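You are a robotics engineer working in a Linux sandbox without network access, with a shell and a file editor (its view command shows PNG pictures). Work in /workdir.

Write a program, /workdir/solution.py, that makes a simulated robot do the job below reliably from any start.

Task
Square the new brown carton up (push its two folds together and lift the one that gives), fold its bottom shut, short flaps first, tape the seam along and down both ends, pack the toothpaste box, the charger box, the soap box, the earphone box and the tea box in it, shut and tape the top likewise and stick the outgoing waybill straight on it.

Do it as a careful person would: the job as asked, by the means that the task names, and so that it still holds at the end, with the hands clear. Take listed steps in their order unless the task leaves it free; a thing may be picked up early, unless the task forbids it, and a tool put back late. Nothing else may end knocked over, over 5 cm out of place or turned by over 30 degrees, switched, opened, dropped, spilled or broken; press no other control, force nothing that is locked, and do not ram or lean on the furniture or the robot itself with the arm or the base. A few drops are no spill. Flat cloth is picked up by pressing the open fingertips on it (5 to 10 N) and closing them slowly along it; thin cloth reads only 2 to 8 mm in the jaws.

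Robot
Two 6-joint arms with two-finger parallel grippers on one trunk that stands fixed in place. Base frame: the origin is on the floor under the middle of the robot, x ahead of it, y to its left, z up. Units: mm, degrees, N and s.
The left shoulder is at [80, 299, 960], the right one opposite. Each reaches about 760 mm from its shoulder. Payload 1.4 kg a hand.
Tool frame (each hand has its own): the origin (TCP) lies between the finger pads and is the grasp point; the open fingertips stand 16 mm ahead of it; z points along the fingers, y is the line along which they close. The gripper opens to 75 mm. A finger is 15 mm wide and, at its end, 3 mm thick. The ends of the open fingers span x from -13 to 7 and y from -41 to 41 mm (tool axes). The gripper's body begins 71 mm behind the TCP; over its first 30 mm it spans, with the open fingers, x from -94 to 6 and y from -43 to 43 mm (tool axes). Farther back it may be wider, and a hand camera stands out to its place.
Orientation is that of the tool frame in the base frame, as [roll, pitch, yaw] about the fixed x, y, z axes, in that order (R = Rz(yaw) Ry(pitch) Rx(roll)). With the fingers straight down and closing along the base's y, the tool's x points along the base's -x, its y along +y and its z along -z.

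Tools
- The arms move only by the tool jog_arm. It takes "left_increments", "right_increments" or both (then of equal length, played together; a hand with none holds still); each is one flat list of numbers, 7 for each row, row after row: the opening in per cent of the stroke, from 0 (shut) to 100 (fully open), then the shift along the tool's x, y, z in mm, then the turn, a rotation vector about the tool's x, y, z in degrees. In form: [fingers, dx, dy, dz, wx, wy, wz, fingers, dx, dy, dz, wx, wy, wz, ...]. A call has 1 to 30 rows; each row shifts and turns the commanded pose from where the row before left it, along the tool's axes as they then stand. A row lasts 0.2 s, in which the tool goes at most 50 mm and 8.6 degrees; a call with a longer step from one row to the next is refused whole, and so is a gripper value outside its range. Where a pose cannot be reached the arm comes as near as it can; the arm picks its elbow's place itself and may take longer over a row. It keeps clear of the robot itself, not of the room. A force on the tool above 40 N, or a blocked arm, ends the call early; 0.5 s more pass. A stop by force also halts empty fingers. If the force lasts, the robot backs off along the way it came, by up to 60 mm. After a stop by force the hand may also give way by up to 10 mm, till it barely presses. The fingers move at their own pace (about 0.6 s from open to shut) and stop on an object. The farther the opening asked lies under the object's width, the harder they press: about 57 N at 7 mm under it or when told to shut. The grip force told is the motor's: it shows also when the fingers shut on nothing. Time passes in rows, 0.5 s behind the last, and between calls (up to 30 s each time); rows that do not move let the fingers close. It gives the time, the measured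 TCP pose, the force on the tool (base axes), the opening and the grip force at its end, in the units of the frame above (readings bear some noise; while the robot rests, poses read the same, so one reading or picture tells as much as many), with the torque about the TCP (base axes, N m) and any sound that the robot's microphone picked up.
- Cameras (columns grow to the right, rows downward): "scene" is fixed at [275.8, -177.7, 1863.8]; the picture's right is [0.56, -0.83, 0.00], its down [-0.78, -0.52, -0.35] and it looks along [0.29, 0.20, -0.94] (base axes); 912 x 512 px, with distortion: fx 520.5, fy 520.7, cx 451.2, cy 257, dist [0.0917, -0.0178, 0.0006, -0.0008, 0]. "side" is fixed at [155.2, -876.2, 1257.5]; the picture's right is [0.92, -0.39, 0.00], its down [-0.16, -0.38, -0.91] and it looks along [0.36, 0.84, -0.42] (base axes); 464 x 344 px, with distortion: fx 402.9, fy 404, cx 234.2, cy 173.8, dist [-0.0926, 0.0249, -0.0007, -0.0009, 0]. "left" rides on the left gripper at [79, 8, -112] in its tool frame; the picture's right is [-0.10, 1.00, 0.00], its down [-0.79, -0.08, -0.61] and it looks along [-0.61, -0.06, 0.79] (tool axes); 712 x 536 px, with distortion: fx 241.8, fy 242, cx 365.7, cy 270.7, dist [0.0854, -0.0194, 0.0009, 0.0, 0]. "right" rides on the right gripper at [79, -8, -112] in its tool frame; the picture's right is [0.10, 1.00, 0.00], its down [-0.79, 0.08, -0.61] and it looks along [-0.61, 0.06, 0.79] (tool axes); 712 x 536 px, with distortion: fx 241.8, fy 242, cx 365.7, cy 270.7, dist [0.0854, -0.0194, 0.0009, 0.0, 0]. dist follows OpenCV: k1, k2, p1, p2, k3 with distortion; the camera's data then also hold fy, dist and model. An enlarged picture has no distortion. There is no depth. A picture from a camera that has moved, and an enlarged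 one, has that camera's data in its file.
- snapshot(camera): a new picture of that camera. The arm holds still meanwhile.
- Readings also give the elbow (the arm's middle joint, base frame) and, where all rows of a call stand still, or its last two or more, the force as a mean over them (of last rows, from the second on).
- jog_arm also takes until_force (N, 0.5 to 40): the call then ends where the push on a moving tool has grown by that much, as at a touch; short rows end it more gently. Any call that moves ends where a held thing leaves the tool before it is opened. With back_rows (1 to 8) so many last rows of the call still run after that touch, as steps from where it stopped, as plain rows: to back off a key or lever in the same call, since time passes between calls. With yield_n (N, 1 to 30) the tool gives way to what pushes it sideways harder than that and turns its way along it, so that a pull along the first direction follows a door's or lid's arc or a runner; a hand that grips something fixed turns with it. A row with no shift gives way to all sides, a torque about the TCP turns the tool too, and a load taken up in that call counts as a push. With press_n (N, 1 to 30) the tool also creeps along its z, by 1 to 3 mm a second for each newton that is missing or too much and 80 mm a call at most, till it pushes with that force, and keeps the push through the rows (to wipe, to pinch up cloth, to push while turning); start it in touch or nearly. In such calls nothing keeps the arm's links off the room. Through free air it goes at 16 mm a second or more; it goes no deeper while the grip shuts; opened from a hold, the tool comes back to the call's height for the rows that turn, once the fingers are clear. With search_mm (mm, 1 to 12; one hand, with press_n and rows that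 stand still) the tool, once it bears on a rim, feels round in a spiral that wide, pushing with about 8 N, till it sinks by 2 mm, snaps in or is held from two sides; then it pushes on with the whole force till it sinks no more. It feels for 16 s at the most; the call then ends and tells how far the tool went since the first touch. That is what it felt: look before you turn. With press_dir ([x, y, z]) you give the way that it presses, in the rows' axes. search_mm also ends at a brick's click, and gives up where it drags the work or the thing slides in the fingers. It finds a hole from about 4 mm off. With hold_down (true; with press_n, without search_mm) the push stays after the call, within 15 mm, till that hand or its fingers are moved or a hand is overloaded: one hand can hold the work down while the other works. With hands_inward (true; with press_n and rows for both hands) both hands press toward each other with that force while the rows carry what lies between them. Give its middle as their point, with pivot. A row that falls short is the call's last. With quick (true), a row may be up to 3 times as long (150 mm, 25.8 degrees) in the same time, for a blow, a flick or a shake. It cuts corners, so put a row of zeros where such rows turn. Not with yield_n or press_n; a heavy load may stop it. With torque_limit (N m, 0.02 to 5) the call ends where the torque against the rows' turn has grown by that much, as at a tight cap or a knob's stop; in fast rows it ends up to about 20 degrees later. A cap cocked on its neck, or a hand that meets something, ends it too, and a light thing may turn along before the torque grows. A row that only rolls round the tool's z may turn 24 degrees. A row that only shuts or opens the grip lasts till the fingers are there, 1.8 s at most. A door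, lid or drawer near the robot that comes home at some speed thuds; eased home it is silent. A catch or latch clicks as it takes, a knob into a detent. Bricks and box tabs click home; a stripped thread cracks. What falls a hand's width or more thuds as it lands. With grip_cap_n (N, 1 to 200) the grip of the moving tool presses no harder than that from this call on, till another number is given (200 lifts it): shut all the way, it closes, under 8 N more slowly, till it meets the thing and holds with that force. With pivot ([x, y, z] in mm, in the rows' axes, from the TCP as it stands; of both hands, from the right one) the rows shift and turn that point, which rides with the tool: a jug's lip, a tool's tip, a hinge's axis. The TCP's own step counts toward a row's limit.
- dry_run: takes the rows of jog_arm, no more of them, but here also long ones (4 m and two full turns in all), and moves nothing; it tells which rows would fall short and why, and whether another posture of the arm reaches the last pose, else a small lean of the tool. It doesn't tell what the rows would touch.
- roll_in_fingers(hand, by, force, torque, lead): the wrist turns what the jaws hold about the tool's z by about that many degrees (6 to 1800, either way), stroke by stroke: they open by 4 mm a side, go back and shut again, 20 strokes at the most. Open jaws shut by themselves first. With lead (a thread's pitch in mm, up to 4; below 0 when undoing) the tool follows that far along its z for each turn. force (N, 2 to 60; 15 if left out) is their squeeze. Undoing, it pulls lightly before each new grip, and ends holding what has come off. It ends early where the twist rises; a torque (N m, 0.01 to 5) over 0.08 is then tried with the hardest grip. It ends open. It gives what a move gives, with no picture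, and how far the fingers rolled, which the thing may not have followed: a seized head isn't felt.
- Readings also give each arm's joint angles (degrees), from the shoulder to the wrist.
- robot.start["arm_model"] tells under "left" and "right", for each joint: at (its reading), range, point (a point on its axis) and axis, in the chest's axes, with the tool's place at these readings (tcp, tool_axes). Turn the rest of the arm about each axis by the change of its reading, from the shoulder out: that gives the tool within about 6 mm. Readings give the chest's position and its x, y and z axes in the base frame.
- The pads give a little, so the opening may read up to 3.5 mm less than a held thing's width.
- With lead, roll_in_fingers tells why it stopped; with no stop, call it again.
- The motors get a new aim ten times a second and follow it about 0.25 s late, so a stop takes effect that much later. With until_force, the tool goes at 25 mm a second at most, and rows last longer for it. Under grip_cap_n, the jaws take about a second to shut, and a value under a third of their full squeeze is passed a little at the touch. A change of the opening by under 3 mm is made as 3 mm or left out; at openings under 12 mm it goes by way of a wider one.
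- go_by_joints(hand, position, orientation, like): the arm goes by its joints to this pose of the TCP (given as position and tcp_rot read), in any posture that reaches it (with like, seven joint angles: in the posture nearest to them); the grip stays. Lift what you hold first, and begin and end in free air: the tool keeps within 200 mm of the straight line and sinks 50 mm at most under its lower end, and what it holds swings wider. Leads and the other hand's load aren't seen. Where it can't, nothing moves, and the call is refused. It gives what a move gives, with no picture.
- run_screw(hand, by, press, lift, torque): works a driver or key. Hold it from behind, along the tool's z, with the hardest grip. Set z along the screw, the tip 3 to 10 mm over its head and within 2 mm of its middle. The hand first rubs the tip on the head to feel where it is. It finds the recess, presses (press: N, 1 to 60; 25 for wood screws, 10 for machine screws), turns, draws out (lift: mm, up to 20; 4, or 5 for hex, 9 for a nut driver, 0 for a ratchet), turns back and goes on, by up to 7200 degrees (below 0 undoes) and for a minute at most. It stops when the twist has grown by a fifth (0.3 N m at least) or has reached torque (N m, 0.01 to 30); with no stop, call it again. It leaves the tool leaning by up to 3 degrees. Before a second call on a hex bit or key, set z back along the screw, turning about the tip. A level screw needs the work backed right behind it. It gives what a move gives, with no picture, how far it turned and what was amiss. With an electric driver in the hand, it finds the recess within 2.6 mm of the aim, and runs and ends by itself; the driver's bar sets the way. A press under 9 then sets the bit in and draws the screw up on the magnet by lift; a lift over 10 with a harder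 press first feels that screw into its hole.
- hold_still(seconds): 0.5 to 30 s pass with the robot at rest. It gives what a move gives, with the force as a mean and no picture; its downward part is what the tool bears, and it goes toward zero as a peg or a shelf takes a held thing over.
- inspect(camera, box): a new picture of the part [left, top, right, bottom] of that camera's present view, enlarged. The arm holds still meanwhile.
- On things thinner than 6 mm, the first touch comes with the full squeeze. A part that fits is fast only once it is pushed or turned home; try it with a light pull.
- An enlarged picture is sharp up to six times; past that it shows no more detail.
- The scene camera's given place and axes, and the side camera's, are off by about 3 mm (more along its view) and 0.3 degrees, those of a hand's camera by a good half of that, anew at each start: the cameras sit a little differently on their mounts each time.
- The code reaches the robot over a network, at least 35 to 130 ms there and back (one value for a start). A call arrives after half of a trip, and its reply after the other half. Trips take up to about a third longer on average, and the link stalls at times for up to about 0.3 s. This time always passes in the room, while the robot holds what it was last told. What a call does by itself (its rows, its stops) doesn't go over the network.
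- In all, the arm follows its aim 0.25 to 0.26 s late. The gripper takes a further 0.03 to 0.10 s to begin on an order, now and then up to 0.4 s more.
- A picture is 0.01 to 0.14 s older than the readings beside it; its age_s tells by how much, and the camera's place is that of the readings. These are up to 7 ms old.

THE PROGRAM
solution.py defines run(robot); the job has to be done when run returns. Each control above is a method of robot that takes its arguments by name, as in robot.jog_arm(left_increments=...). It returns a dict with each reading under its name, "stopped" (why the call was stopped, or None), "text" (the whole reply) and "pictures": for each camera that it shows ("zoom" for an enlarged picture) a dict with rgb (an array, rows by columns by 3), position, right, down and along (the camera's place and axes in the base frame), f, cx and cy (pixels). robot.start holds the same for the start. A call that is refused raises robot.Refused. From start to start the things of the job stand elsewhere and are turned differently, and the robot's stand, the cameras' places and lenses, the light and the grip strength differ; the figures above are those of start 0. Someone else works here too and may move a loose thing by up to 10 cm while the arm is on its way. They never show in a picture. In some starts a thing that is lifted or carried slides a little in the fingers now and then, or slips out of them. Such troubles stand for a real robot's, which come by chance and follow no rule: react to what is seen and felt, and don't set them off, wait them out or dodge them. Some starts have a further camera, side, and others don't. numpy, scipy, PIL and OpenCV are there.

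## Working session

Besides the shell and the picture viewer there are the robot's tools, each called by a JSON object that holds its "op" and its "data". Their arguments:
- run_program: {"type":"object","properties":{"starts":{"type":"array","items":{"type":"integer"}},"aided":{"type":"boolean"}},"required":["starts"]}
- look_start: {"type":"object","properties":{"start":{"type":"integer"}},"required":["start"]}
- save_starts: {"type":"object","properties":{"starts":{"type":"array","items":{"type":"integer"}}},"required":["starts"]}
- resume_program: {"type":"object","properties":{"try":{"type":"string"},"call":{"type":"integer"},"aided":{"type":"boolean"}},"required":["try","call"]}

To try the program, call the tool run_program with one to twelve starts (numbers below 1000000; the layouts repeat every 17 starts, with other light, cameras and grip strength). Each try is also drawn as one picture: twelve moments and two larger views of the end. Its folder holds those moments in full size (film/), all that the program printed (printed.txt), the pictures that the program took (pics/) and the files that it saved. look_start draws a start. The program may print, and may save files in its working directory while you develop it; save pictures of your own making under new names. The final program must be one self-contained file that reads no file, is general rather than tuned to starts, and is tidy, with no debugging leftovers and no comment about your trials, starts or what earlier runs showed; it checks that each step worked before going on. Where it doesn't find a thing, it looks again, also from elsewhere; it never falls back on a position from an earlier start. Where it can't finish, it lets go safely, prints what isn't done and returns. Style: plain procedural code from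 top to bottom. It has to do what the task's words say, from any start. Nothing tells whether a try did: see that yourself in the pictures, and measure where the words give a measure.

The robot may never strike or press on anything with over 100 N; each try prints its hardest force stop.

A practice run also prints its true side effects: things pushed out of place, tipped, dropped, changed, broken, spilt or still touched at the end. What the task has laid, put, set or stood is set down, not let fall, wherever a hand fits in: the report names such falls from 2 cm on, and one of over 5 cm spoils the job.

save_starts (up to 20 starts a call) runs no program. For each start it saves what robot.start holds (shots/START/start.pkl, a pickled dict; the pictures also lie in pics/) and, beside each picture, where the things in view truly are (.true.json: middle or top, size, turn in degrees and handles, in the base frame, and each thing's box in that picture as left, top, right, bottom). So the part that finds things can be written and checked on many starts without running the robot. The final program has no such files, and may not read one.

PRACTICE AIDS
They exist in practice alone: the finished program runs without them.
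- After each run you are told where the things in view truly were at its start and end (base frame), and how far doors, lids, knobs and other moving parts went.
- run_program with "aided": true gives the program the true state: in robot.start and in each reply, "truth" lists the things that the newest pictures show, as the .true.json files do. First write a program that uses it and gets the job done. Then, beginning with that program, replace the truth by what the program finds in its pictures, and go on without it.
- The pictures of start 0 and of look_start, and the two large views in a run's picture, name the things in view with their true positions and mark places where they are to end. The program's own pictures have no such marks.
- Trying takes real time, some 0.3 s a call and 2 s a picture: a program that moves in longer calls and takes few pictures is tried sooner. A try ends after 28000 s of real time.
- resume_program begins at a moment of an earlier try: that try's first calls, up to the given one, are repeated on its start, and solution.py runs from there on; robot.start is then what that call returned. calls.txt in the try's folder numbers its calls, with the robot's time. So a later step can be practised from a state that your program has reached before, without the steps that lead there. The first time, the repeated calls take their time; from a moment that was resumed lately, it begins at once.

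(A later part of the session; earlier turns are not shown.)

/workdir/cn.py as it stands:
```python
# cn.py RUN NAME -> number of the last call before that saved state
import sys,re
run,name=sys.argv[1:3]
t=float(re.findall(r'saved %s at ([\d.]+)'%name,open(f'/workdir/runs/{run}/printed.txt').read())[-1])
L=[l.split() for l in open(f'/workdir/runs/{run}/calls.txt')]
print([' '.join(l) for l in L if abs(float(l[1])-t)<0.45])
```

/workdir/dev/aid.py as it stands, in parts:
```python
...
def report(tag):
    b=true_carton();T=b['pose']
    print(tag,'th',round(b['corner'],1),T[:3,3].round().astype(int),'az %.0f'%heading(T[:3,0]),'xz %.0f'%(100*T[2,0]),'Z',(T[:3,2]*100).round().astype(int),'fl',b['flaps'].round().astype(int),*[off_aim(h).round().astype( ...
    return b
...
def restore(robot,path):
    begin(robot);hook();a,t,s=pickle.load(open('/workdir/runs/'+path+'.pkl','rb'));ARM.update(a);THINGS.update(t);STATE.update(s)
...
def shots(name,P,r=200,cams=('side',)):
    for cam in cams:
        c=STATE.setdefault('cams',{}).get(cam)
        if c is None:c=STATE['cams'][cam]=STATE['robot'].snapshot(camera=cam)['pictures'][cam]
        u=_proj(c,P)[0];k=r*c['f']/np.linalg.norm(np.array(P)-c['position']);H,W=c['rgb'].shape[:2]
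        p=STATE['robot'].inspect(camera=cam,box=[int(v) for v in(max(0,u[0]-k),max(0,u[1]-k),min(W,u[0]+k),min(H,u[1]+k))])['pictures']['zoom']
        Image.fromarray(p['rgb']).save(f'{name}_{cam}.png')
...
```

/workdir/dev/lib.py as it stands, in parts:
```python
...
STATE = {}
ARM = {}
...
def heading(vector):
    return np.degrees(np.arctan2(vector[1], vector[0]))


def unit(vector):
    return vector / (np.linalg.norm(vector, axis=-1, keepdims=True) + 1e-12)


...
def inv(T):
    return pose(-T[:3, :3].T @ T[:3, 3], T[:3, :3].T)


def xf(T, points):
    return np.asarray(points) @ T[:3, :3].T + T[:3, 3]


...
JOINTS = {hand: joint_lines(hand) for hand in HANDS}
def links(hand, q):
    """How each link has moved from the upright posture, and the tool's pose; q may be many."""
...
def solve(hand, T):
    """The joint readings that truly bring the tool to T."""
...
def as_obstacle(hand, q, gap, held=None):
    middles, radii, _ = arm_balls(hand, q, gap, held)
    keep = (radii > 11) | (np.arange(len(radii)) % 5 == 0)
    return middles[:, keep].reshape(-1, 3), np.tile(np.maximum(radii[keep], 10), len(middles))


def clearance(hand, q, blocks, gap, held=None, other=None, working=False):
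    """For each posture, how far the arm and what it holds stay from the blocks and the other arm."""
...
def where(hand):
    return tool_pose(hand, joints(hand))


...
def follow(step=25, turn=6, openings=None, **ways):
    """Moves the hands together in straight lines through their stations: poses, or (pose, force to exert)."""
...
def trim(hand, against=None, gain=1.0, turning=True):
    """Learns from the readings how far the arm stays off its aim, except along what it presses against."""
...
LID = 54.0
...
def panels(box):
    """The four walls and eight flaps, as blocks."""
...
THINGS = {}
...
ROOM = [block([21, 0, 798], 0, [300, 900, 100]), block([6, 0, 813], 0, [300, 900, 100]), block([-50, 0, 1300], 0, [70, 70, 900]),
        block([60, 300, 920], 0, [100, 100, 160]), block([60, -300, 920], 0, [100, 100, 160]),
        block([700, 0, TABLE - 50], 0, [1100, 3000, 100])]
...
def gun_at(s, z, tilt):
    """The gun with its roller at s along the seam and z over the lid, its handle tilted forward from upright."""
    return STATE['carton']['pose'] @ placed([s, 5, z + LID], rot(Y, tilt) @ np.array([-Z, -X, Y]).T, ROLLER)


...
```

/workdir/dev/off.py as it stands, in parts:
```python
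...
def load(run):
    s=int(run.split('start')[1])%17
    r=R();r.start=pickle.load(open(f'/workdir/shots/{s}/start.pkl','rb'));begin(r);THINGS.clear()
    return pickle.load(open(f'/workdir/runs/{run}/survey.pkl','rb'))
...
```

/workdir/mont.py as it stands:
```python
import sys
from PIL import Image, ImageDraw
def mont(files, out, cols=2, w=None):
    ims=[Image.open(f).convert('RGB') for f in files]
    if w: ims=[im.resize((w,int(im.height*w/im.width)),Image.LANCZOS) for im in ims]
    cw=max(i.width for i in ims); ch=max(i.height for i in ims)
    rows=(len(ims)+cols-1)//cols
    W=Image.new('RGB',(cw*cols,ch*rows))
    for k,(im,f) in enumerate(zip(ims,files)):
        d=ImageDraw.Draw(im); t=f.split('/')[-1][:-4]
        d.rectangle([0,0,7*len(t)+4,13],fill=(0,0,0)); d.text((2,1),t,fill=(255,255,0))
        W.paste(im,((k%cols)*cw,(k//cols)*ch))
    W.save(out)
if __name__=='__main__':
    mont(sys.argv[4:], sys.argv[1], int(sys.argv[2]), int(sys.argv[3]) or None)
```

View /workdir/view/m.png

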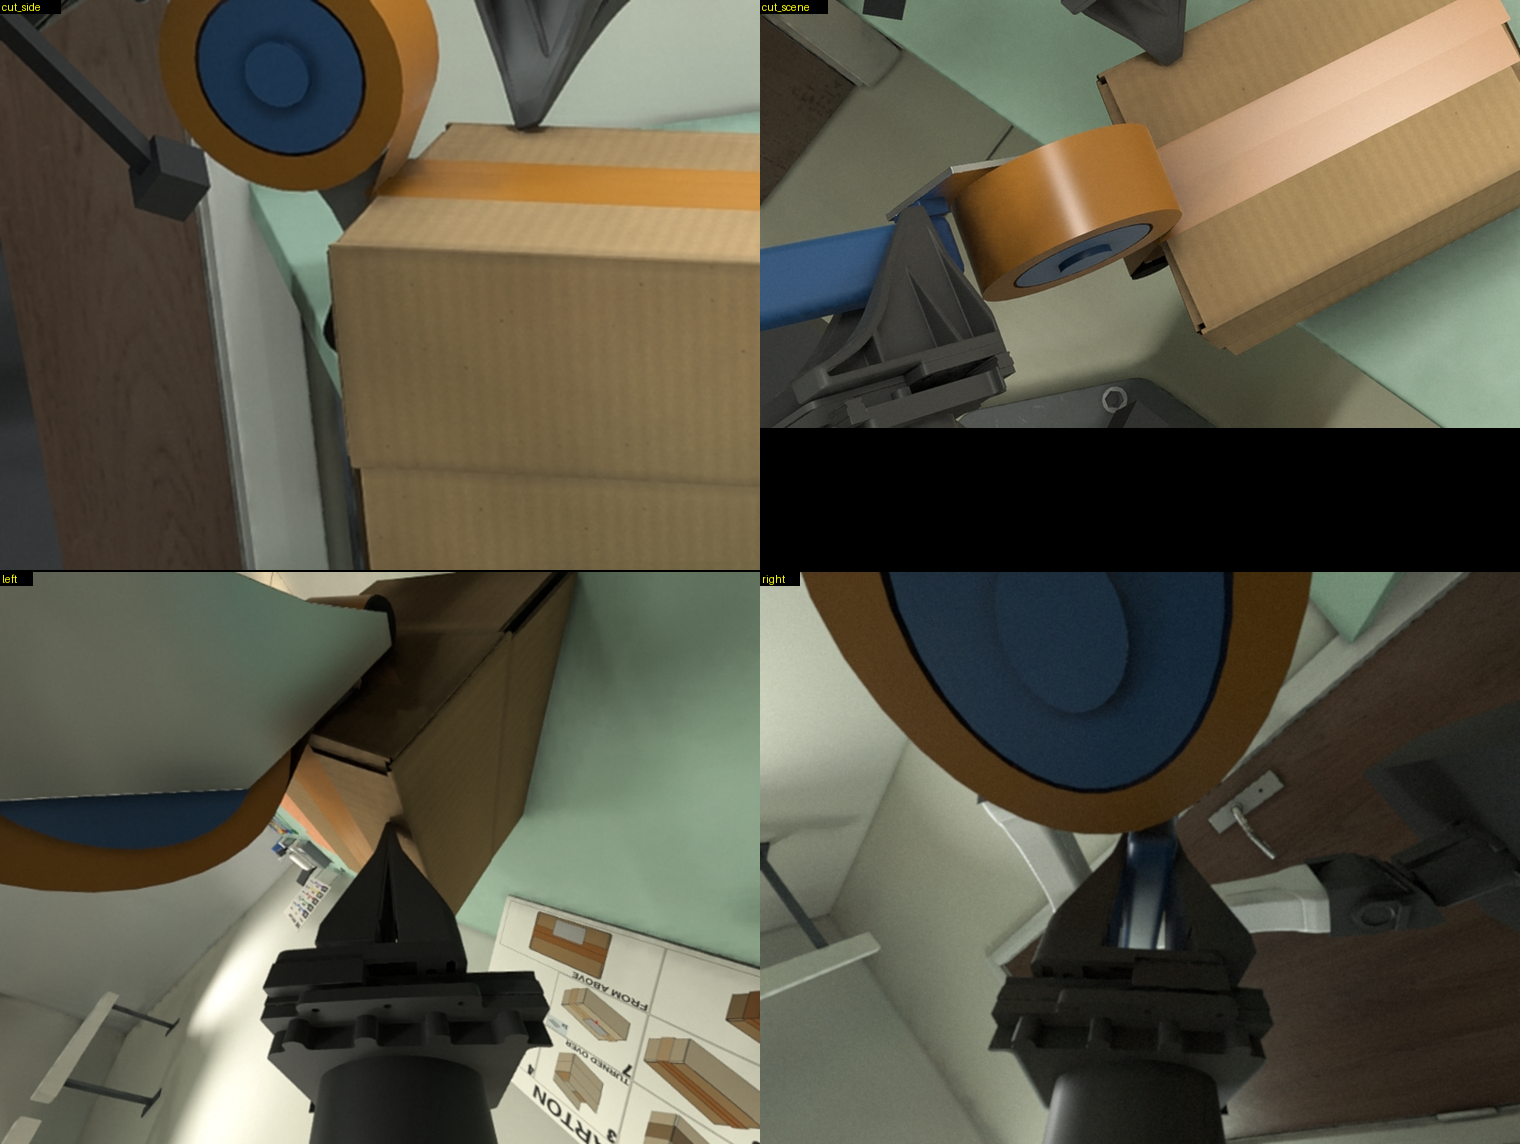

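```bash
cd /workdir; python3 -c "
import pickle
s=pickle.load(open('shots/0/start.pkl','rb'))
for h in ('left','right'):
    m=s['arm_model'][h]
    print(h, m.keys() if isinstance(m,dict) else type(m))
    for j in (m['joints'] if 'joints' in m else m): print(j)
print(s['right_joint angles'])
"; grep -n "rip\|snap" runs/06[3-7]_*/printed.txt | tail -40; tail -5 runs/086_start0/calls.txt | cut -c1-300
```

```text
left dict_keys(['at', 'range', 'point', 'axis', 'slides', 'tcp', 'tool_axes'])
at
range
point
axis
slides
tcp
tool_axes
right dict_keys(['at', 'range', 'point', 'axis', 'slides', 'tcp', 'tool_axes'])
at
range
point
axis
slides
tcp
tool_axes
[46.3, 21.0, 0.0, 82.6, 75.5, 89.4, 46.1]
runs/063_start9/printed.txt:1:110 10 52 0 5 -> [110.   3.  11.] tilt 52 carton [-0.  0.  0.] heard: rip
runs/063_start9/printed.txt:4:128 -15 54 -1.5 1 -> [121.   2.  -7.] tilt 55 carton [-7. -1.  0.] heard: rip
runs/064_start9/printed.txt:1:110 10 52 0 5 -> [110.   3.  11.] tilt 52 F [-6.  3.  2.] [0.  0.6 0. ] c [-0.  0.  0.] heard: rip
runs/064_start9/printed.txt:3:124 10 52 0 3 -> [130.   5.  -6.] tilt 51 F [-3.  2. -5.] [-0.1 -0.3 -0. ] c [-1.  0.  0.] heard: rip
runs/065_start9/printed.txt:1:110 10 52 0 5 -> [110.   4.  11.] tilt 52 F [-7.  3.  2.] [-0.   0.5  0.1] c [-0.  0.  0.] heard: rip
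runs/066_start9/printed.txt:4:123 -56 30 0 0 -> [123.   7. -56.] tilt 30 F [ 4. -2. -4.] [ 0.  -0.2 -0. ] c [-15.   1.   0.] heard: snap
467 611.7 s jog_arm
468 612.7 s jog_arm
469 614.1 s jog_arm
470 614.2 s snapshot
471 614.3 s snapshot
```

```bash
cd /workdir; python3 -c "
import pickle
s=pickle.load(open('shots/0/start.pkl','rb'))
for h in ('left','right'):
    m=s['arm_model'][h]
    for k in m: print(h,k,m[k])
"; cat runs/066_start9/printed.txt | cut -c1-200;  cat runs/066_start9/solution.py; cat runs/067_start9/printed.txt | cut -c1-200; grep -n "snap" runs/034*/printed.txt | cut -c1-250
```

```text
left at [3.22, 6.98, 0.0, 100.47, 71.97, 89.56, 3.12]
left range [[-148.0, 173.0], [-88.0, 118.0], [0.0, 0.0], [2.0, 175.0], [-88.0, 88.0], [2.0, 178.0], [-118.0, 118.0]]
left point [[60.0, 300.0, -40.9], [80.0, 298.9, 0.0], [80.0, 298.9, 0.0], [112.0, 297.1, 262.0], [363.3, 282.9, 245.8], [403.5, 280.7, 172.2], [364.4, 282.6, 136.5]]
left axis [[0.0, 0.0, -1.0], [0.0561, 0.9984, 0.0], [0.0, 0.0, 0.0], [0.0561, 0.9984, 0.0], [0.0561, 0.9984, 0.0], [0.9984, -0.0561, 0.0103], [-0.0098, 0.0082, 0.9999]]
left slides [False, False, False, False, False, False, False]
left tcp [321.7, 281.6, 5.1]
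left tool_axes [[-1.0, 0.0017, -0.0098], [0.0017, 1.0, -0.0082], [0.0098, -0.0082, -0.9999]]
right at [46.31, 21.05, 0.0, 82.55, 75.51, 89.35, 46.09]
right range [[-148.0, 173.0], [-88.0, 118.0], [0.0, 0.0], [2.0, 175.0], [-88.0, 88.0], [2.0, 178.0], [-118.0, 118.0]]
right point [[60.0, -300.0, -40.9], [73.8, -285.5, 0.0], [73.8, -285.5, 0.0], [139.3, -217.0, 246.4], [313.6, -34.6, 247.1], [341.6, -5.2, 173.7], [314.4, -33.1, 137.8]]
right axis [[0.0, 0.0, 1.0], [-0.723, 0.6908, 0.0], [0.0, 0.0, 0.0], [-0.723, 0.6908, 0.0], [-0.723, 0.6908, 0.0], [-0.6907, -0.7229, -0.0154], [0.0025, 0.0189, -0.9998]]
right slides [False, False, False, False, False, False, False]
right tcp [270.8, -30.8, 6.7]
right tool_axes [[-1.0, -0.0039, -0.0025], [-0.0039, 0.9998, 0.0189], [0.0025, 0.0189, -0.9998]]
123 -56 48 0 0 -> [124.   6. -59.] tilt 48 F [ 4. -3. -6.] [-0.  -0.3  0. ] c [-8. -0.  0.]
123 -56 42 0 0 -> [123.   5. -57.] tilt 42 F [ 6. -3. -4.] [ 0.  -0.2 -0. ] c [-9.  0.  0.]
123 -56 36 0 0 -> [124.   6. -57.] tilt 36 F [ 6. -4. -4.] [ 0.  -0.2 -0. ] c [-10.   0.   0.]
123 -56 30 0 0 -> [123.   7. -56.] tilt 30 F [ 4. -2. -4.] [ 0.  -0.2 -0. ] c [-15.   1.   0.] heard: snap
123 -56 24 0 0 -> [125.   6. -55.] tilt 24 F [ 4. -3. -5.] [-0.  -0.2  0. ] c [-22.   1.   0.]
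123 -56 18 0 0 -> [126.   5. -55.] tilt 17 F [ 8. -5. -3.] [ 0.1 -0.2 -0.1] c [-29.   0.   0.]
130 -56 25 0 0 -> [126.   6. -58.] tilt 25 F [-9.  4. -4.] [ 0.1 -0.2  0.1] c [-29.   0.   0.]
145 -56 25 0 0 -> [144.   4. -55.] tilt 25 F [-8.  5. -4.] [-0.  -0.3  0.1] c [-29.   0.   0.]
165 -56 25 0 0 -> [164.   5. -53.] tilt 25 F [-5.  2. -8.] [-0.1 -0.3  0. ] c [-29.   0.   0.]
saved state at 504.4
import sys; sys.path.insert(0,'/workdir/dev')
from aid import *
def run(robot):
    restore(robot,'065_start9/state');grip,stand=STATE['gun'];C=STATE['carton']['pose']
    def roll(s, z, tilt, inward=0, down=0, gain=0.7):
        force = C[:3, :3] @ [inward, 0, -down]
        follow(8, 3, right=(gun_at(s, z, tilt) @ grip, force))
        trim('right', unit(force) if force.any() else None, gain)
        G=inv(C) @ where('right');p = xf(G, ARM['right']['point'])-LID*Z;g=(G@inv(grip))[:3,0];h=list(STATE['heard']);STATE['heard'].clear()
        r=STATE['reply'];F=C[:3,:3].T@r['right_contact_force'];M=C[:3,:3].T@r['right_wrist_torque']
        b=true_carton()
        print(round(s),round(z),tilt,inward,down,'->',p.round(),'tilt %.0f'%np.degrees(np.arctan2(-g[0],-g[2])),'F',F.round(),M.round(1),'c',(C[:3,:3].T@(b['pose'][:3,3]-[402,-4,875])).round(),*h)
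        return p[0],p[2]
    def pic(n):shots(n,xf(C,[120,0,50]),110,('scene',))
    for t in(48,42,36,30,24,18):roll(123,-56,t,0,0,0.4)
    pic('a')
    for s,z in((130,-56),(145,-56),(165,-56)):roll(s,z,25,0,0,0.4)
    pic('b');save()
cut short: ["right hand out of reach, approached as far as the arm can: row 1 (row 1: the arm can't take that pose from this posture; short by 0.0 mm and 3.0 degrees)"]
  found [405.9 -37.8 115.   87.2] 160 0.76
found th 87.9 [414 -31 875] az 115 xz -0 Z [  0   0 100] fl [98 92 90 90  1  0  0  0] [-2 -3 -1] [-13   4 -10] give 3 13
saved state at 533.6
left 17.740119143468462 29.910390278094678
right 18.105860187232295 27.242903780092703
{'name': 'blue tape gun', 'centre': [436.0, -343.0, 779.0], 'size': [307.0, 125.0, 58.0], 'yaw': 61.0, 'tilt': 0, 'foot_top_z': [750.0, 808.0], 'handles': [[405.0, -433.0, 779.0]]}
7:   roller [-116.6   72.8  -61.7] gunx [-25.8  27.2 -92.7] ([534.0, -50.0, 1002.0], 76) ['heard: snap']
```

```bash
cd /workdir; cat > t17.py <<'E'
import sys; sys.path.insert(0,'/workdir/dev')
from aid import *
a,t,s=pickle.load(open('/workdir/runs/086_start0/wall.pkl','rb'));ARM.update(a);THINGS.update(t);STATE.update(s)
grip=STATE['gun']
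print(STATE['carton']['pose'][:3,3], heading(STATE['carton']['pose'][:3,0]))
for at in [(120,-68,54),(120,-68,48),(120,-68,42),(120,-68,38),(120,-76,38),(123,-76,33),(133,-76,33),(133,-90,33),(128,-90,26),(147,-80,29),(162,-80,21)]:
    T=gun_at(*at)@grip;q=solve('right',T)
    M,_=links('right',q)
    print(at,q.round(),T[:3,3].round(), xf(M[3],JOINTS['right'][0][3]).round(), xf(M[4],JOINTS['right'][0][4]).round(), clearance('right',q,ROOM,22))
E
python3 t17.py
```

```text
[407.1 -42.4 876. ] 146.22066332106343
(120, -68, 54) [ 87.   6. 149. -69. 119. -51.] [ 196.   96. 1000.] [  71.  -96. 1027.] [  75.  -22. 1032.] [45.7]
(120, -68, 48) [ 84.  -0. 150. -63. 115. -45.] [ 209.   88. 1013.] [  82. -106. 1043.] [  90.  -32. 1048.] [50.]
(120, -68, 42) [ 80.  -5. 150. -58. 112. -39.] [ 223.   79. 1024.] [  93. -116. 1058.] [ 107.  -43. 1063.] [49.4]
(120, -68, 38) [ 77.  -8. 150. -55. 109. -35.] [ 232.   72. 1031.] [ 101. -123. 1067.] [ 118.  -51. 1072.] [48.6]
(120, -76, 38) [ 77.  -7. 151. -58. 109. -35.] [ 232.   72. 1023.] [ 101. -123. 1059.] [ 118.  -51. 1064.] [49.1]
(123, -76, 33) [ 74. -10. 151. -55. 105. -30.] [ 242.   65. 1030.] [ 110. -131. 1068.] [ 131.  -60. 1073.] [48.1]
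(133, -76, 33) [ 76.  -9. 150. -55. 108. -30.] [ 234.   71. 1030.] [ 104. -126. 1068.] [ 123.  -54. 1073.] [48.4]
(133, -90, 33) [ 76.  -6. 152. -60. 108. -30.] [ 234.   71. 1016.] [ 105. -126. 1054.] [ 123.  -54. 1059.] [49.3]
(128, -90, 26) [ 69. -10. 152. -56. 100. -23.] [ 256.   56. 1024.] [ 123. -140. 1064.] [ 149.  -72. 1069.] [47.9]
(147, -80, 29) [ 75.  -9. 150. -54. 107. -26.] [ 233.   72. 1031.] [ 105. -126. 1070.] [ 124.  -55. 1075.] [48.2]
(162, -80, 21) [ 72. -12. 149. -51. 104. -18.] [ 242.   66. 1038.] [ 114. -134. 1079.] [ 138.  -64. 1084.] [47.]
```

```bash
cd /workdir; cat runs/065_start9/printed.txt | cut -c1-200; cat runs/034*/printed.txt | cut -c1-200; ls runs/066_start9 runs/085_start0 runs/085_start0/film runs/067_start9; sed -n 455,480p runs/085_start0/calls.txt
```

```text
110 10 52 0 5 -> [110.   4.  11.] tilt 52 F [-7.  3.  2.] [-0.   0.5  0.1] c [-0.  0.  0.] heard: rip
116 10 52 0 1 -> [123.   5.   7.] tilt 51 F [-5.  2. -2.] [ 0.1 -0.2  0.1] c [-4.  1.  0.]
130 10 54 0 0 -> [142.   0.   7.] tilt 52 F [-6.  3. -5.] [-0.  -0.4  0. ] c [-4.  1.  0.]
142 2 54 0 0 -> [148.   2.   1.] tilt 53 F [-8.  3. -5.] [-0.  -0.3  0.1] c [-4.  1.  0.]
143 -12 54 0 0 -> [145.   4. -10.] tilt 53 F [ 4. -3. -3.] [ 0.  -0.2  0.1] c [-4.  1.  0.]
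142 -26 54 0 0 -> [144.   3. -26.] tilt 54 F [-0. -1. -2.] [ 0.1 -0.3  0. ] c [-4.  1.  0.]
141 -40 54 0 0 -> [140.   4. -40.] tilt 54 F [-3.  1. -2.] [ 0.1 -0.2 -0. ] c [-4.  1.  0.]
140 -52 54 0 0 -> [140.   5. -50.] tilt 54 F [-3.  2. -2.] [ 0.1 -0.2  0.1] c [-4.  1.  0.]
140 -55 54 0 0 -> [140.   5. -54.] tilt 54 F [-3.  1. -2.] [ 0.1 -0.2  0. ] c [-4.  1.  0.]
saved down at 486.6
135 -55 54 0 0 -> [135.   5. -62.] tilt 55 F [-0.  1. -6.] [-0.  -0.3  0. ] c [-4.  1.  0.]
130 -55 54 0 0 -> [130.   5. -57.] tilt 54 F [ 8. -5. -6.] [ 0.1 -0.2 -0. ] c [-4.  1.  0.]
126 -55 54 0 0 -> [126.   5. -56.] tilt 55 F [ 5. -3. -5.] [ 0.1 -0.2 -0. ] c [-5.  0.  0.]
122 -55 54 0 0 -> [123.   4. -57.] tilt 54 F [ 6. -3. -5.] [ 0.1 -0.3  0. ] c [-7.  0.  1.]
saved state at 491.2
free th 87.4 mid [464.7  72.1 875.3] X [  -0.   -0. -100.] Y [-70.  72.   0.] fl [90. 90. 90. 90. -0. nan  0. nan] lF[-2.  2. 22.] rF[ 1.  0. -4.]
touch th 87.4 mid [464.6  72.3 875.2] X [  -0.    0. -100.] Y [-69.  72.   0.] fl [90. 90. 90. 90. nan nan  0. nan] lF[-4.  2. 22.] rF[ 7. -4. -5.]
   roller [-120.5   12.7  -64.8] gunx [  2.9   3.9 -99.9] ([588.0, -58.0, 994.0], 88) []
up th 87.4 mid [464.6  72.5 875.2] X [  -0.    0. -100.] Y [-70.  72.   0.] fl [90. 90. 90. 90. nan nan  0. nan] lF[-3.  2. 20.] rF[ 1. -5. -8.]
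   roller [-120.3   16.7  -27.2] gunx [  3.    5.1 -99.8] ([586.0, -59.0, 1031.0], 88) ['heard: rip']
over th 87.4 mid [464.9  72.7 875.2] X [  -0.    0. -100.] Y [-70.  72.   0.] fl [90. 90. 90. 90. nan nan  0. nan] lF[-2.  0. 20.] rF[14.  0. -0.]
   roller [-116.6   72.8  -61.7] gunx [-25.8  27.2 -92.7] ([534.0, -50.0, 1002.0], 76) ['heard: snap']
on th 87.7 mid [441.7  97.8 880.8] X [   4.   -4. -100.] Y [-68.  73.  -5.] fl [90. 90. 90. 90. nan nan  0. nan] lF[-2.  1. 15.] rF[ 8. -4. -4.]
   roller [-89.2  74.9 -48.8] gunx [-41.9  27.3 -86.6] ([498.0, -13.0, 1016.0], 77) []
clock: 399.3
left_position: [385.5, 152.6, 940.1]
left_tcp_rot: [-177.4, 37.0, 136.0]
left_contact_force: [-1.6, 0.7, 14.9]
left_wrist_torque: [-0.03, -0.22, -0.01]
left_finger_gap: 40.5
left_grip_force: 0.0
left_joint angles: [18.9, -1.0, 0.0, 119.2, 28.5, 72.7, -20.8]
left_elbow: [74.0, 295.1, 1224.2]
right_position: [478.0, 26.5, 1057.3]
right_tcp_rot: [-141.1, 48.7, -106.1]
right_contact_force: [8.2, -3.8, -4.5]
right_wrist_torque: [-0.27, -0.5, 0.09]
right_finger_gap: 21.8
right_grip_force: 54.2
right_joint angles: [44.1, 17.9, 0.0, 85.0, 19.2, 104.8, -19.8]
right_elbow: [132.9, -229.0, 1210.9]
right joints allow a turn about the tool's z of: [130.0, -100.0]
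chest position: [-0.3, -0.1, 960.0]
chest axes: [[1.0, 0.0, 0.0001], [0.0, 1.0, 0.0001], [-0.0001, -0.0001, 1.0]]
runs/066_start9:
a_scene.png
b_scene.png
calls.txt
film
film.png
pics
printed.txt
solution.py
state.pkl

runs/067_start9:
calls.txt
film
film.png
left_left.png
pics
printed.txt
right_right.png
solution.py
state.pkl

runs/085_start0:
calls.txt
edge.pkl
end_left.png
end_right.png
film
film.png
gun.pkl
pics
printed.txt
solution.py
taped.pkl

runs/085_start0/film:
00_386s.png
01_407s.png
02_455s.png
03_481s.png
04_508s.png
05_514s.png
06_541s.png
07_569s.png
08_589s.png
09_602s.png
10_642s.png
11_662s.png
455 603.0 s jog_arm
456 604.2 s jog_arm
457 605.4 s jog_arm
458 606.6 s jog_arm
459 607.8 s jog_arm
460 609.0 s jog_arm
461 611.6 s jog_arm
462 614.8 s jog_arm
463 614.9 s snapshot
464 615.0 s snapshot
465 617.4 s jog_arm
466 625.1 s jog_arm
467 628.9 s jog_arm
468 629.7 s jog_arm
469 630.7 s jog_arm
470 631.5 s jog_arm
471 633.3 s jog_arm
472 634.3 s jog_arm
473 635.8 s jog_arm
474 637.6 s jog_arm
475 641.6 s jog_arm
476 641.7 s inspect
477 642.1 s snapshot
478 642.2 s snapshot
479 645.7 s jog_arm
480 646.9 s hold_still
```

```bash
cd /workdir; python3 mont.py view/m.png 2 700 runs/066_start9/a_scene.png runs/066_start9/b_scene.png runs/085_start0/end_left.png runs/085_start0/end_right.png
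```

```text
(no output)
```

View /workdir/view/m.png

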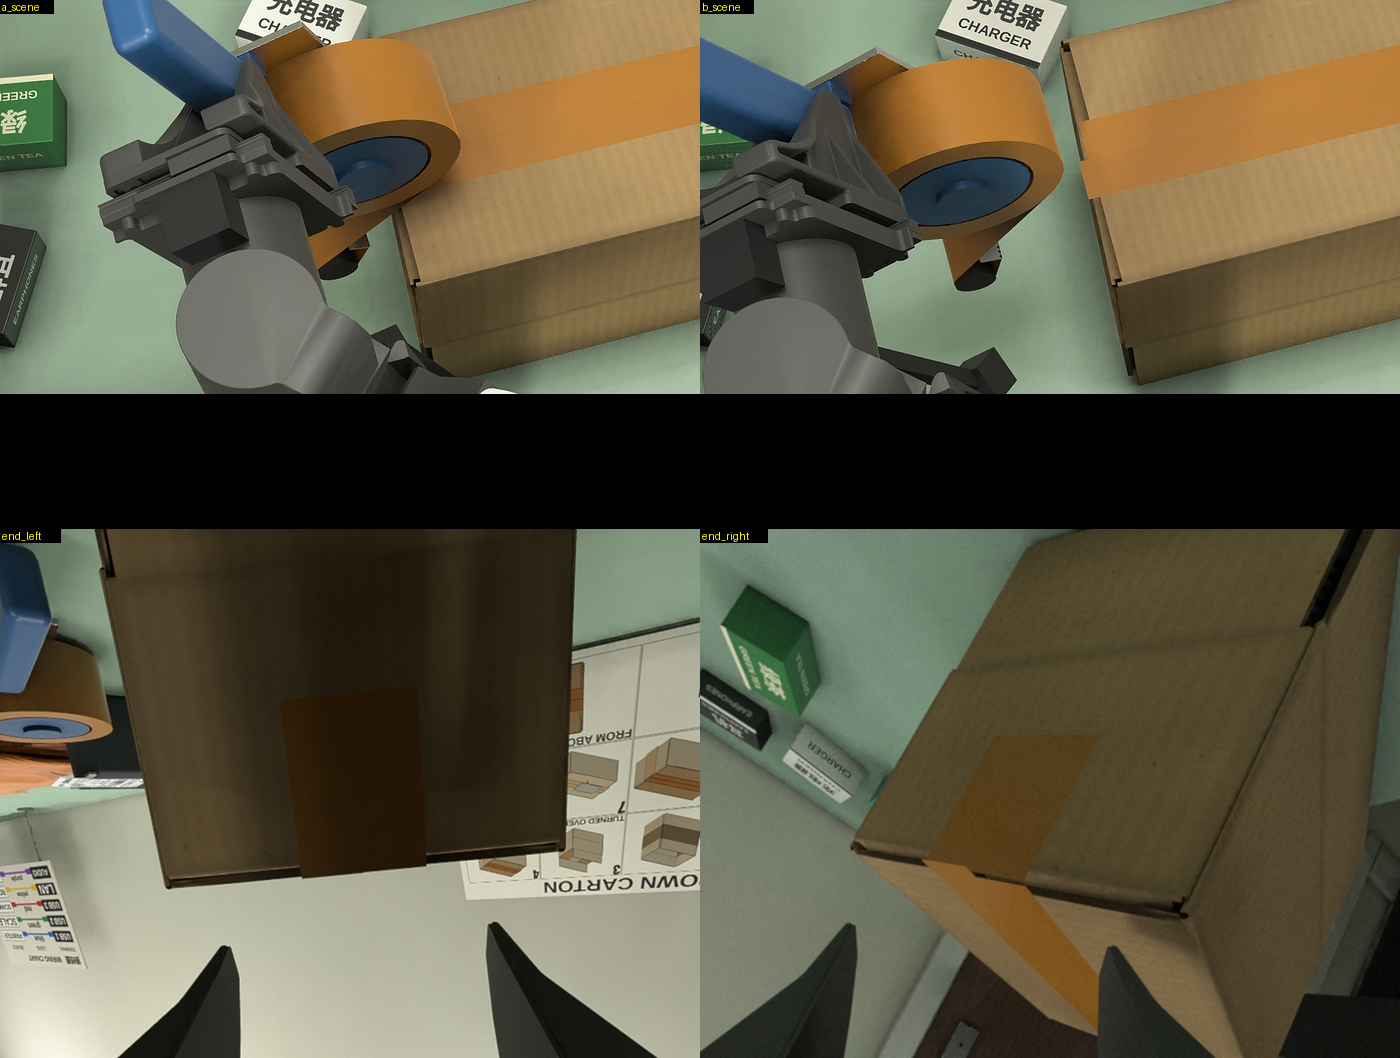

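```bash
cd /workdir; python3 mont.py view/m.png 3 520 runs/067_start9/left_left.png runs/067_start9/right_right.png runs/085_start0/film/10_642s.png; ls runs/*/ | grep -i "card" | head
```

```text
card.png
card1.png
card2.png
card3.png
card_side.png
```

View /workdir/view/m.png

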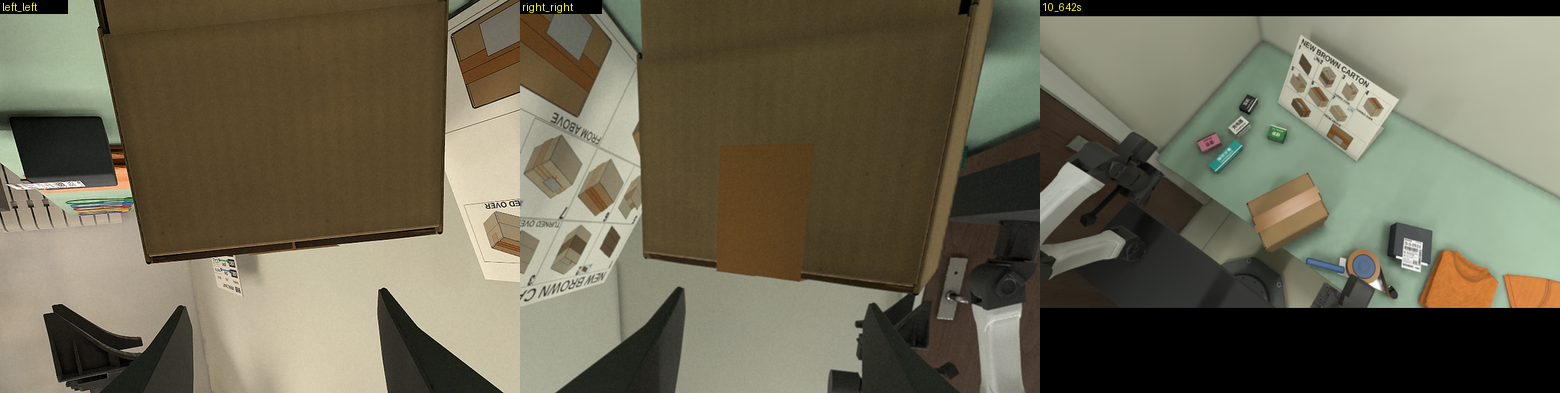

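```bash
cd /workdir; python3 cn.py 086_start0 wall; cat > t17.py <<'E'
import sys; sys.path.insert(0,'/workdir/dev')
from aid import *
a,t,s=pickle.load(open('/workdir/runs/086_start0/wall.pkl','rb'));ARM.update(a);THINGS.update(t);STATE.update(s)
grip=STATE['gun']
for at in [(140,-68,54),(170,-68,54),(200,-68,54),(200,-68,30),(200,-68,10),(200,-68,-10),(200,-90,-10),(200,-40,-10),(200,0,20),(200,40,40),(160,60,40)]:
    T=gun_at(*at)@grip;q=solve('right',T)
    print(at,q.round(),T[:3,3].round(), clearance('right',q,ROOM,22,ARM['right']['held']).round(),clearance('right',q,panels(STATE['carton']),22,ARM['right']['held']).round(),clearance('right',q,[],22,ARM['right']['held'],as_obstacle('left',ARM['left']['q'],0)).round())
E
python3 t17.py
```

```text
['452 601.7 s jog_arm']
(140, -68, 54) [ 90.   8. 147. -68. 122. -51.] [ 180.  107. 1000.] [29.] [17.] [55.]
(170, -68, 54) [ 95.  11. 143. -67. 127. -51.] [ 155.  124. 1000.] [4.] [48.] [46.]
(200, -68, 54) [ 99.  14. 138. -66. 131. -51.] [ 130.  141. 1000.] [-22.] [79.] [45.]
(200, -68, 30) [ 87.  -6. 144. -52. 119. -27.] [ 186.  103. 1042.] [47.] [58.] [66.]
(200, -68, 10) [ 70. -15. 147. -45. 102.  -7.] [ 240.   67. 1053.] [45.] [22.] [52.]
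(200, -68, -10) [ 51. -15. 150. -49.  83.  13.] [ 295.   30. 1041.] [45.] [-17.] [27.]
(200, -90, -10) [ 51. -11. 153. -56.  83.  13.] [ 295.   30. 1019.] [48.] [-29.] [29.]
(200, -40, -10) [ 51. -19. 145. -40.  83.  13.] [ 295.   30. 1069.] [43.] [10.] [33.]
(200, 0, 20) [ 79. -18. 133. -29. 111. -17.] [ 213.   85. 1118.] [43.] [74.] [73.]
(200, 40, 40) [ 93. -10. 125. -29. 125. -37.] [ 161.  120. 1136.] [16.] [99.] [59.]
(160, 60, 40) [ 86. -16. 125. -23. 118. -37.] [ 194.   98. 1156.] [45.] [83.] [69.]
```

```bash
cd /workdir; cat > solution.py <<'E'
import sys; sys.path.insert(0,'/workdir/dev')
from aid import *
def run(robot):
    restore(robot,'086_start0/wall')
    grip=STATE['gun'];C = STATE['carton']['pose']
    def roll(s, z, tilt, inward=0, down=0, gain=0.3):
        force = C[:3, :3] @ [inward, 0, -down]
        follow(8, 3, right=(gun_at(s, z, tilt) @ grip, force), left=(ARM['left']['aim'], ARM['left']['force'] * Z - 0.5 * force * [1, 1, 0]))
        trim('right', unit(force) if force.any() else None, gain)
        s, side, z = xf(inv(C) @ where('right'), ARM['right']['point'])
        G=inv(C)@where('right')@inv(grip)
        print('  roll', np.round([s, side, z - LID]), round(tilt), round(np.degrees(np.arctan2(-G[0,0],-G[2,0]))), *[h[6:] for h in STATE['heard']]); STATE['heard'].clear()
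    for at in [(124,-68,54),(140,-68,50),(160,-68,45),(180,-68,40),(200,-68,30)]: roll(*at)
    shots('a',xf(C,[150,0,0]),130,('side','scene'))
    for at in [(200,-68,15),(210,-68,0),(210,-40,0),(200,0,20),(180,30,35),(150,50,40)]: roll(*at)
    shots('b',xf(C,[150,0,50]),130,('side','scene'))
    for at in [(120,70,40),(90,80,40),(60,90,40),(30,100,35)]: roll(*at)
    shots('c',xf(C,[100,0,80]),130,('side','scene'))
    report('')
E
```

```text
(no output)
```

{"op": "resume_program", "data": {"try": "086_start0", "call": 452, "aided": true}}

```text
start 0: the program ran to its end; ended at 627 s after 25 calls; force stops 0; side effects: send carton back bottom is still touched; send gun is still touched; picture: runs/087_start0/film.png
truly, at the start (base frame, mm): new brown carton middle [505.0, 99.0, 752.0], turned -68.0 degrees; toothpaste box middle [484.0, 305.0, 767.0], turned -7.0 degrees; new brown carton inside top [463.0, 82.0, 828.0], turned -68.0 degrees; charger box middle [617.0, 342.0, 767.0], turned -9.0 degrees; soap box middle [493.0, 398.0, 765.0], turned 154.0 degrees; earphone box middle [725.0, 379.0, 764.0], turned 6.0 degrees; tea box middle [676.0, 196.0, 770.0], turned 105.0 degrees; outgoing waybill middle [545.0, -448.0, 825.0], turned -69.0 degrees; new brown carton front bottom flap middle [422.0, 66.0, 752.0], turned to 0.0 degrees (shut 90.0, open 0.0); new brown carton left bottom flap middle [413.0, 100.0, 758.0], turned to 0.0 degrees (shut 90.0, open 0.0); new brown carton back bottom flap middle [478.0, -74.0, 761.0], turned to 0.0 degrees (shut 90.0, open 0.0); new brown carton left wall middle [492.0, 131.0, 758.0], turned to 2.0 degrees (shut 90.0, open 0.0); new brown carton right bottom flap middle [495.0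, -105.0, 754.0], turned to -0.0 degrees (shut 90.0, open 0.0); door lever middle [189.0, 572.0, 1021.0], turned to -0.0 degrees (shut 0.0, open 40.0); new brown carton left top flap middle [571.0, 163.0, 758.0], turned to 0.0 degrees (shut 90.0, open 0.0); new brown carton back wall middle [560.0, -41.0, 761.0], turned to 178.0 degrees (shut 90.0, open 0.0)
truly, at the end (base frame, mm): new brown carton middle [381.0, -102.0, 876.0], turned -29.0 degrees; toothpaste box middle [484.0, 305.0, 767.0], turned -7.0 degrees; new brown carton inside top [419.0, -35.0, 921.0], turned -29.0 degrees; charger box middle [617.0, 342.0, 767.0], turned -9.0 degrees; earphone box middle [725.0, 379.0, 764.0], turned 6.0 degrees; tea box middle [676.0, 196.0, 770.0], turned 105.0 degrees; outgoing waybill middle [545.0, -448.0, 825.0], turned -69.0 degrees; blue tape gun middle [355.0, -3.0, 1165.0], turned -35.0 degrees; new brown carton left bottom flap middle [356.0, -2.0, 923.0], turned to 90.6 degrees (shut 90.0, open 0.0); new brown carton back bottom flap middle [443.0, -5.0, 927.0], turned to 90.3 degrees (shut 90.0, open 0.0); new brown carton back wall middle [462.0, 29.0, 876.0], turned to 92.6 degrees (shut 90.0, open 0.0); new brown carton left wall middle [324.0, 18.0, 876.0], turned to 87.4 degrees (shut 90.0, open 0.0); new brown carton front bottom flap middle [400.0, -69.0, 927.0], turned to 90.2 degrees (shut 90.0, open 0.0); new brown carton right bottom flap middle [487.0, -71.0, 922.0], turned to 92.6 degrees (shut 90.0, open 0.0); new brown carton back top flap middle [462.0, 29.0, 788.0], turned to -1.3 degrees (shut 90.0, open 0.0); new brown carton left top flap middle [325.0, 17.0, 791.0], turned to 1.0 degrees (shut 90.0, open 0.0)
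truly, parts that move: new brown carton front bottom flap turns from 90 (shut) to 0 (open) degrees: 0 at the start, 0 to 90.3 on the way, 90.2 at the end; new brown carton left bottom flap turns from 90 (shut) to 0 (open) degrees: 0 at the start, 0 to 90.7 on the way, 90.6 at the end; new brown carton back bottom flap turns from 90 (shut) to 0 (open) degrees: 0 at the start, 0 to 90.4 on the way, 90.3 at the end; new brown carton left wall turns from 90 (shut) to 0 (open) degrees: 2 at the start, 2 to 87.4 on the way, 87.4 at the end; new brown carton right bottom flap turns from 90 (shut) to 0 (open) degrees: -0 at the start, -0 to 92.6 on the way, 92.6 at the end; door lever turns from 0 (shut) to 40 (open) degrees: -0 at the start, -0 to -0 on the way, -0 at the end; new brown carton left top flap turns from 90 (shut) to 0 (open) degrees: 0 at the start, 0 to 1 on the way, 1 at the end; new brown carton back wall turns from 90 (shut) to 0 (open) degrees: 178 at the start, 92.6 to 178 on the way, 92.6 at the end
  roll [125.  10. -78.] 54 53
  roll [141.  10. -75.] 50 49
  roll [161.   9. -73.] 45 44
  roll [180.   8. -72.] 40 39
  roll [202.   5. -70.] 30 29
  roll [200.   6. -70.] 15 15
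  roll [211.   6. -68.] 0 0  snap
  roll [210.   6. -43.] 0 0
  roll [199.   7.  -6.] 20 20
  roll [178.   7.  27.] 35 35
  roll [151.   6.  51.] 40 40
  roll [119.   7.  70.] 40 40
  roll [89.  6. 79.] 40 40
  roll [60.  6. 89.] 40 40
  roll [31.  4. 94.] 35 35
 th 87.4 [422 -37 875] az 151 xz 0 Z [  0   0 100] fl [91 93 90 90  1  0 -1 -1] [ 0  0 -1] [-1  1 -6] give 66 45
```

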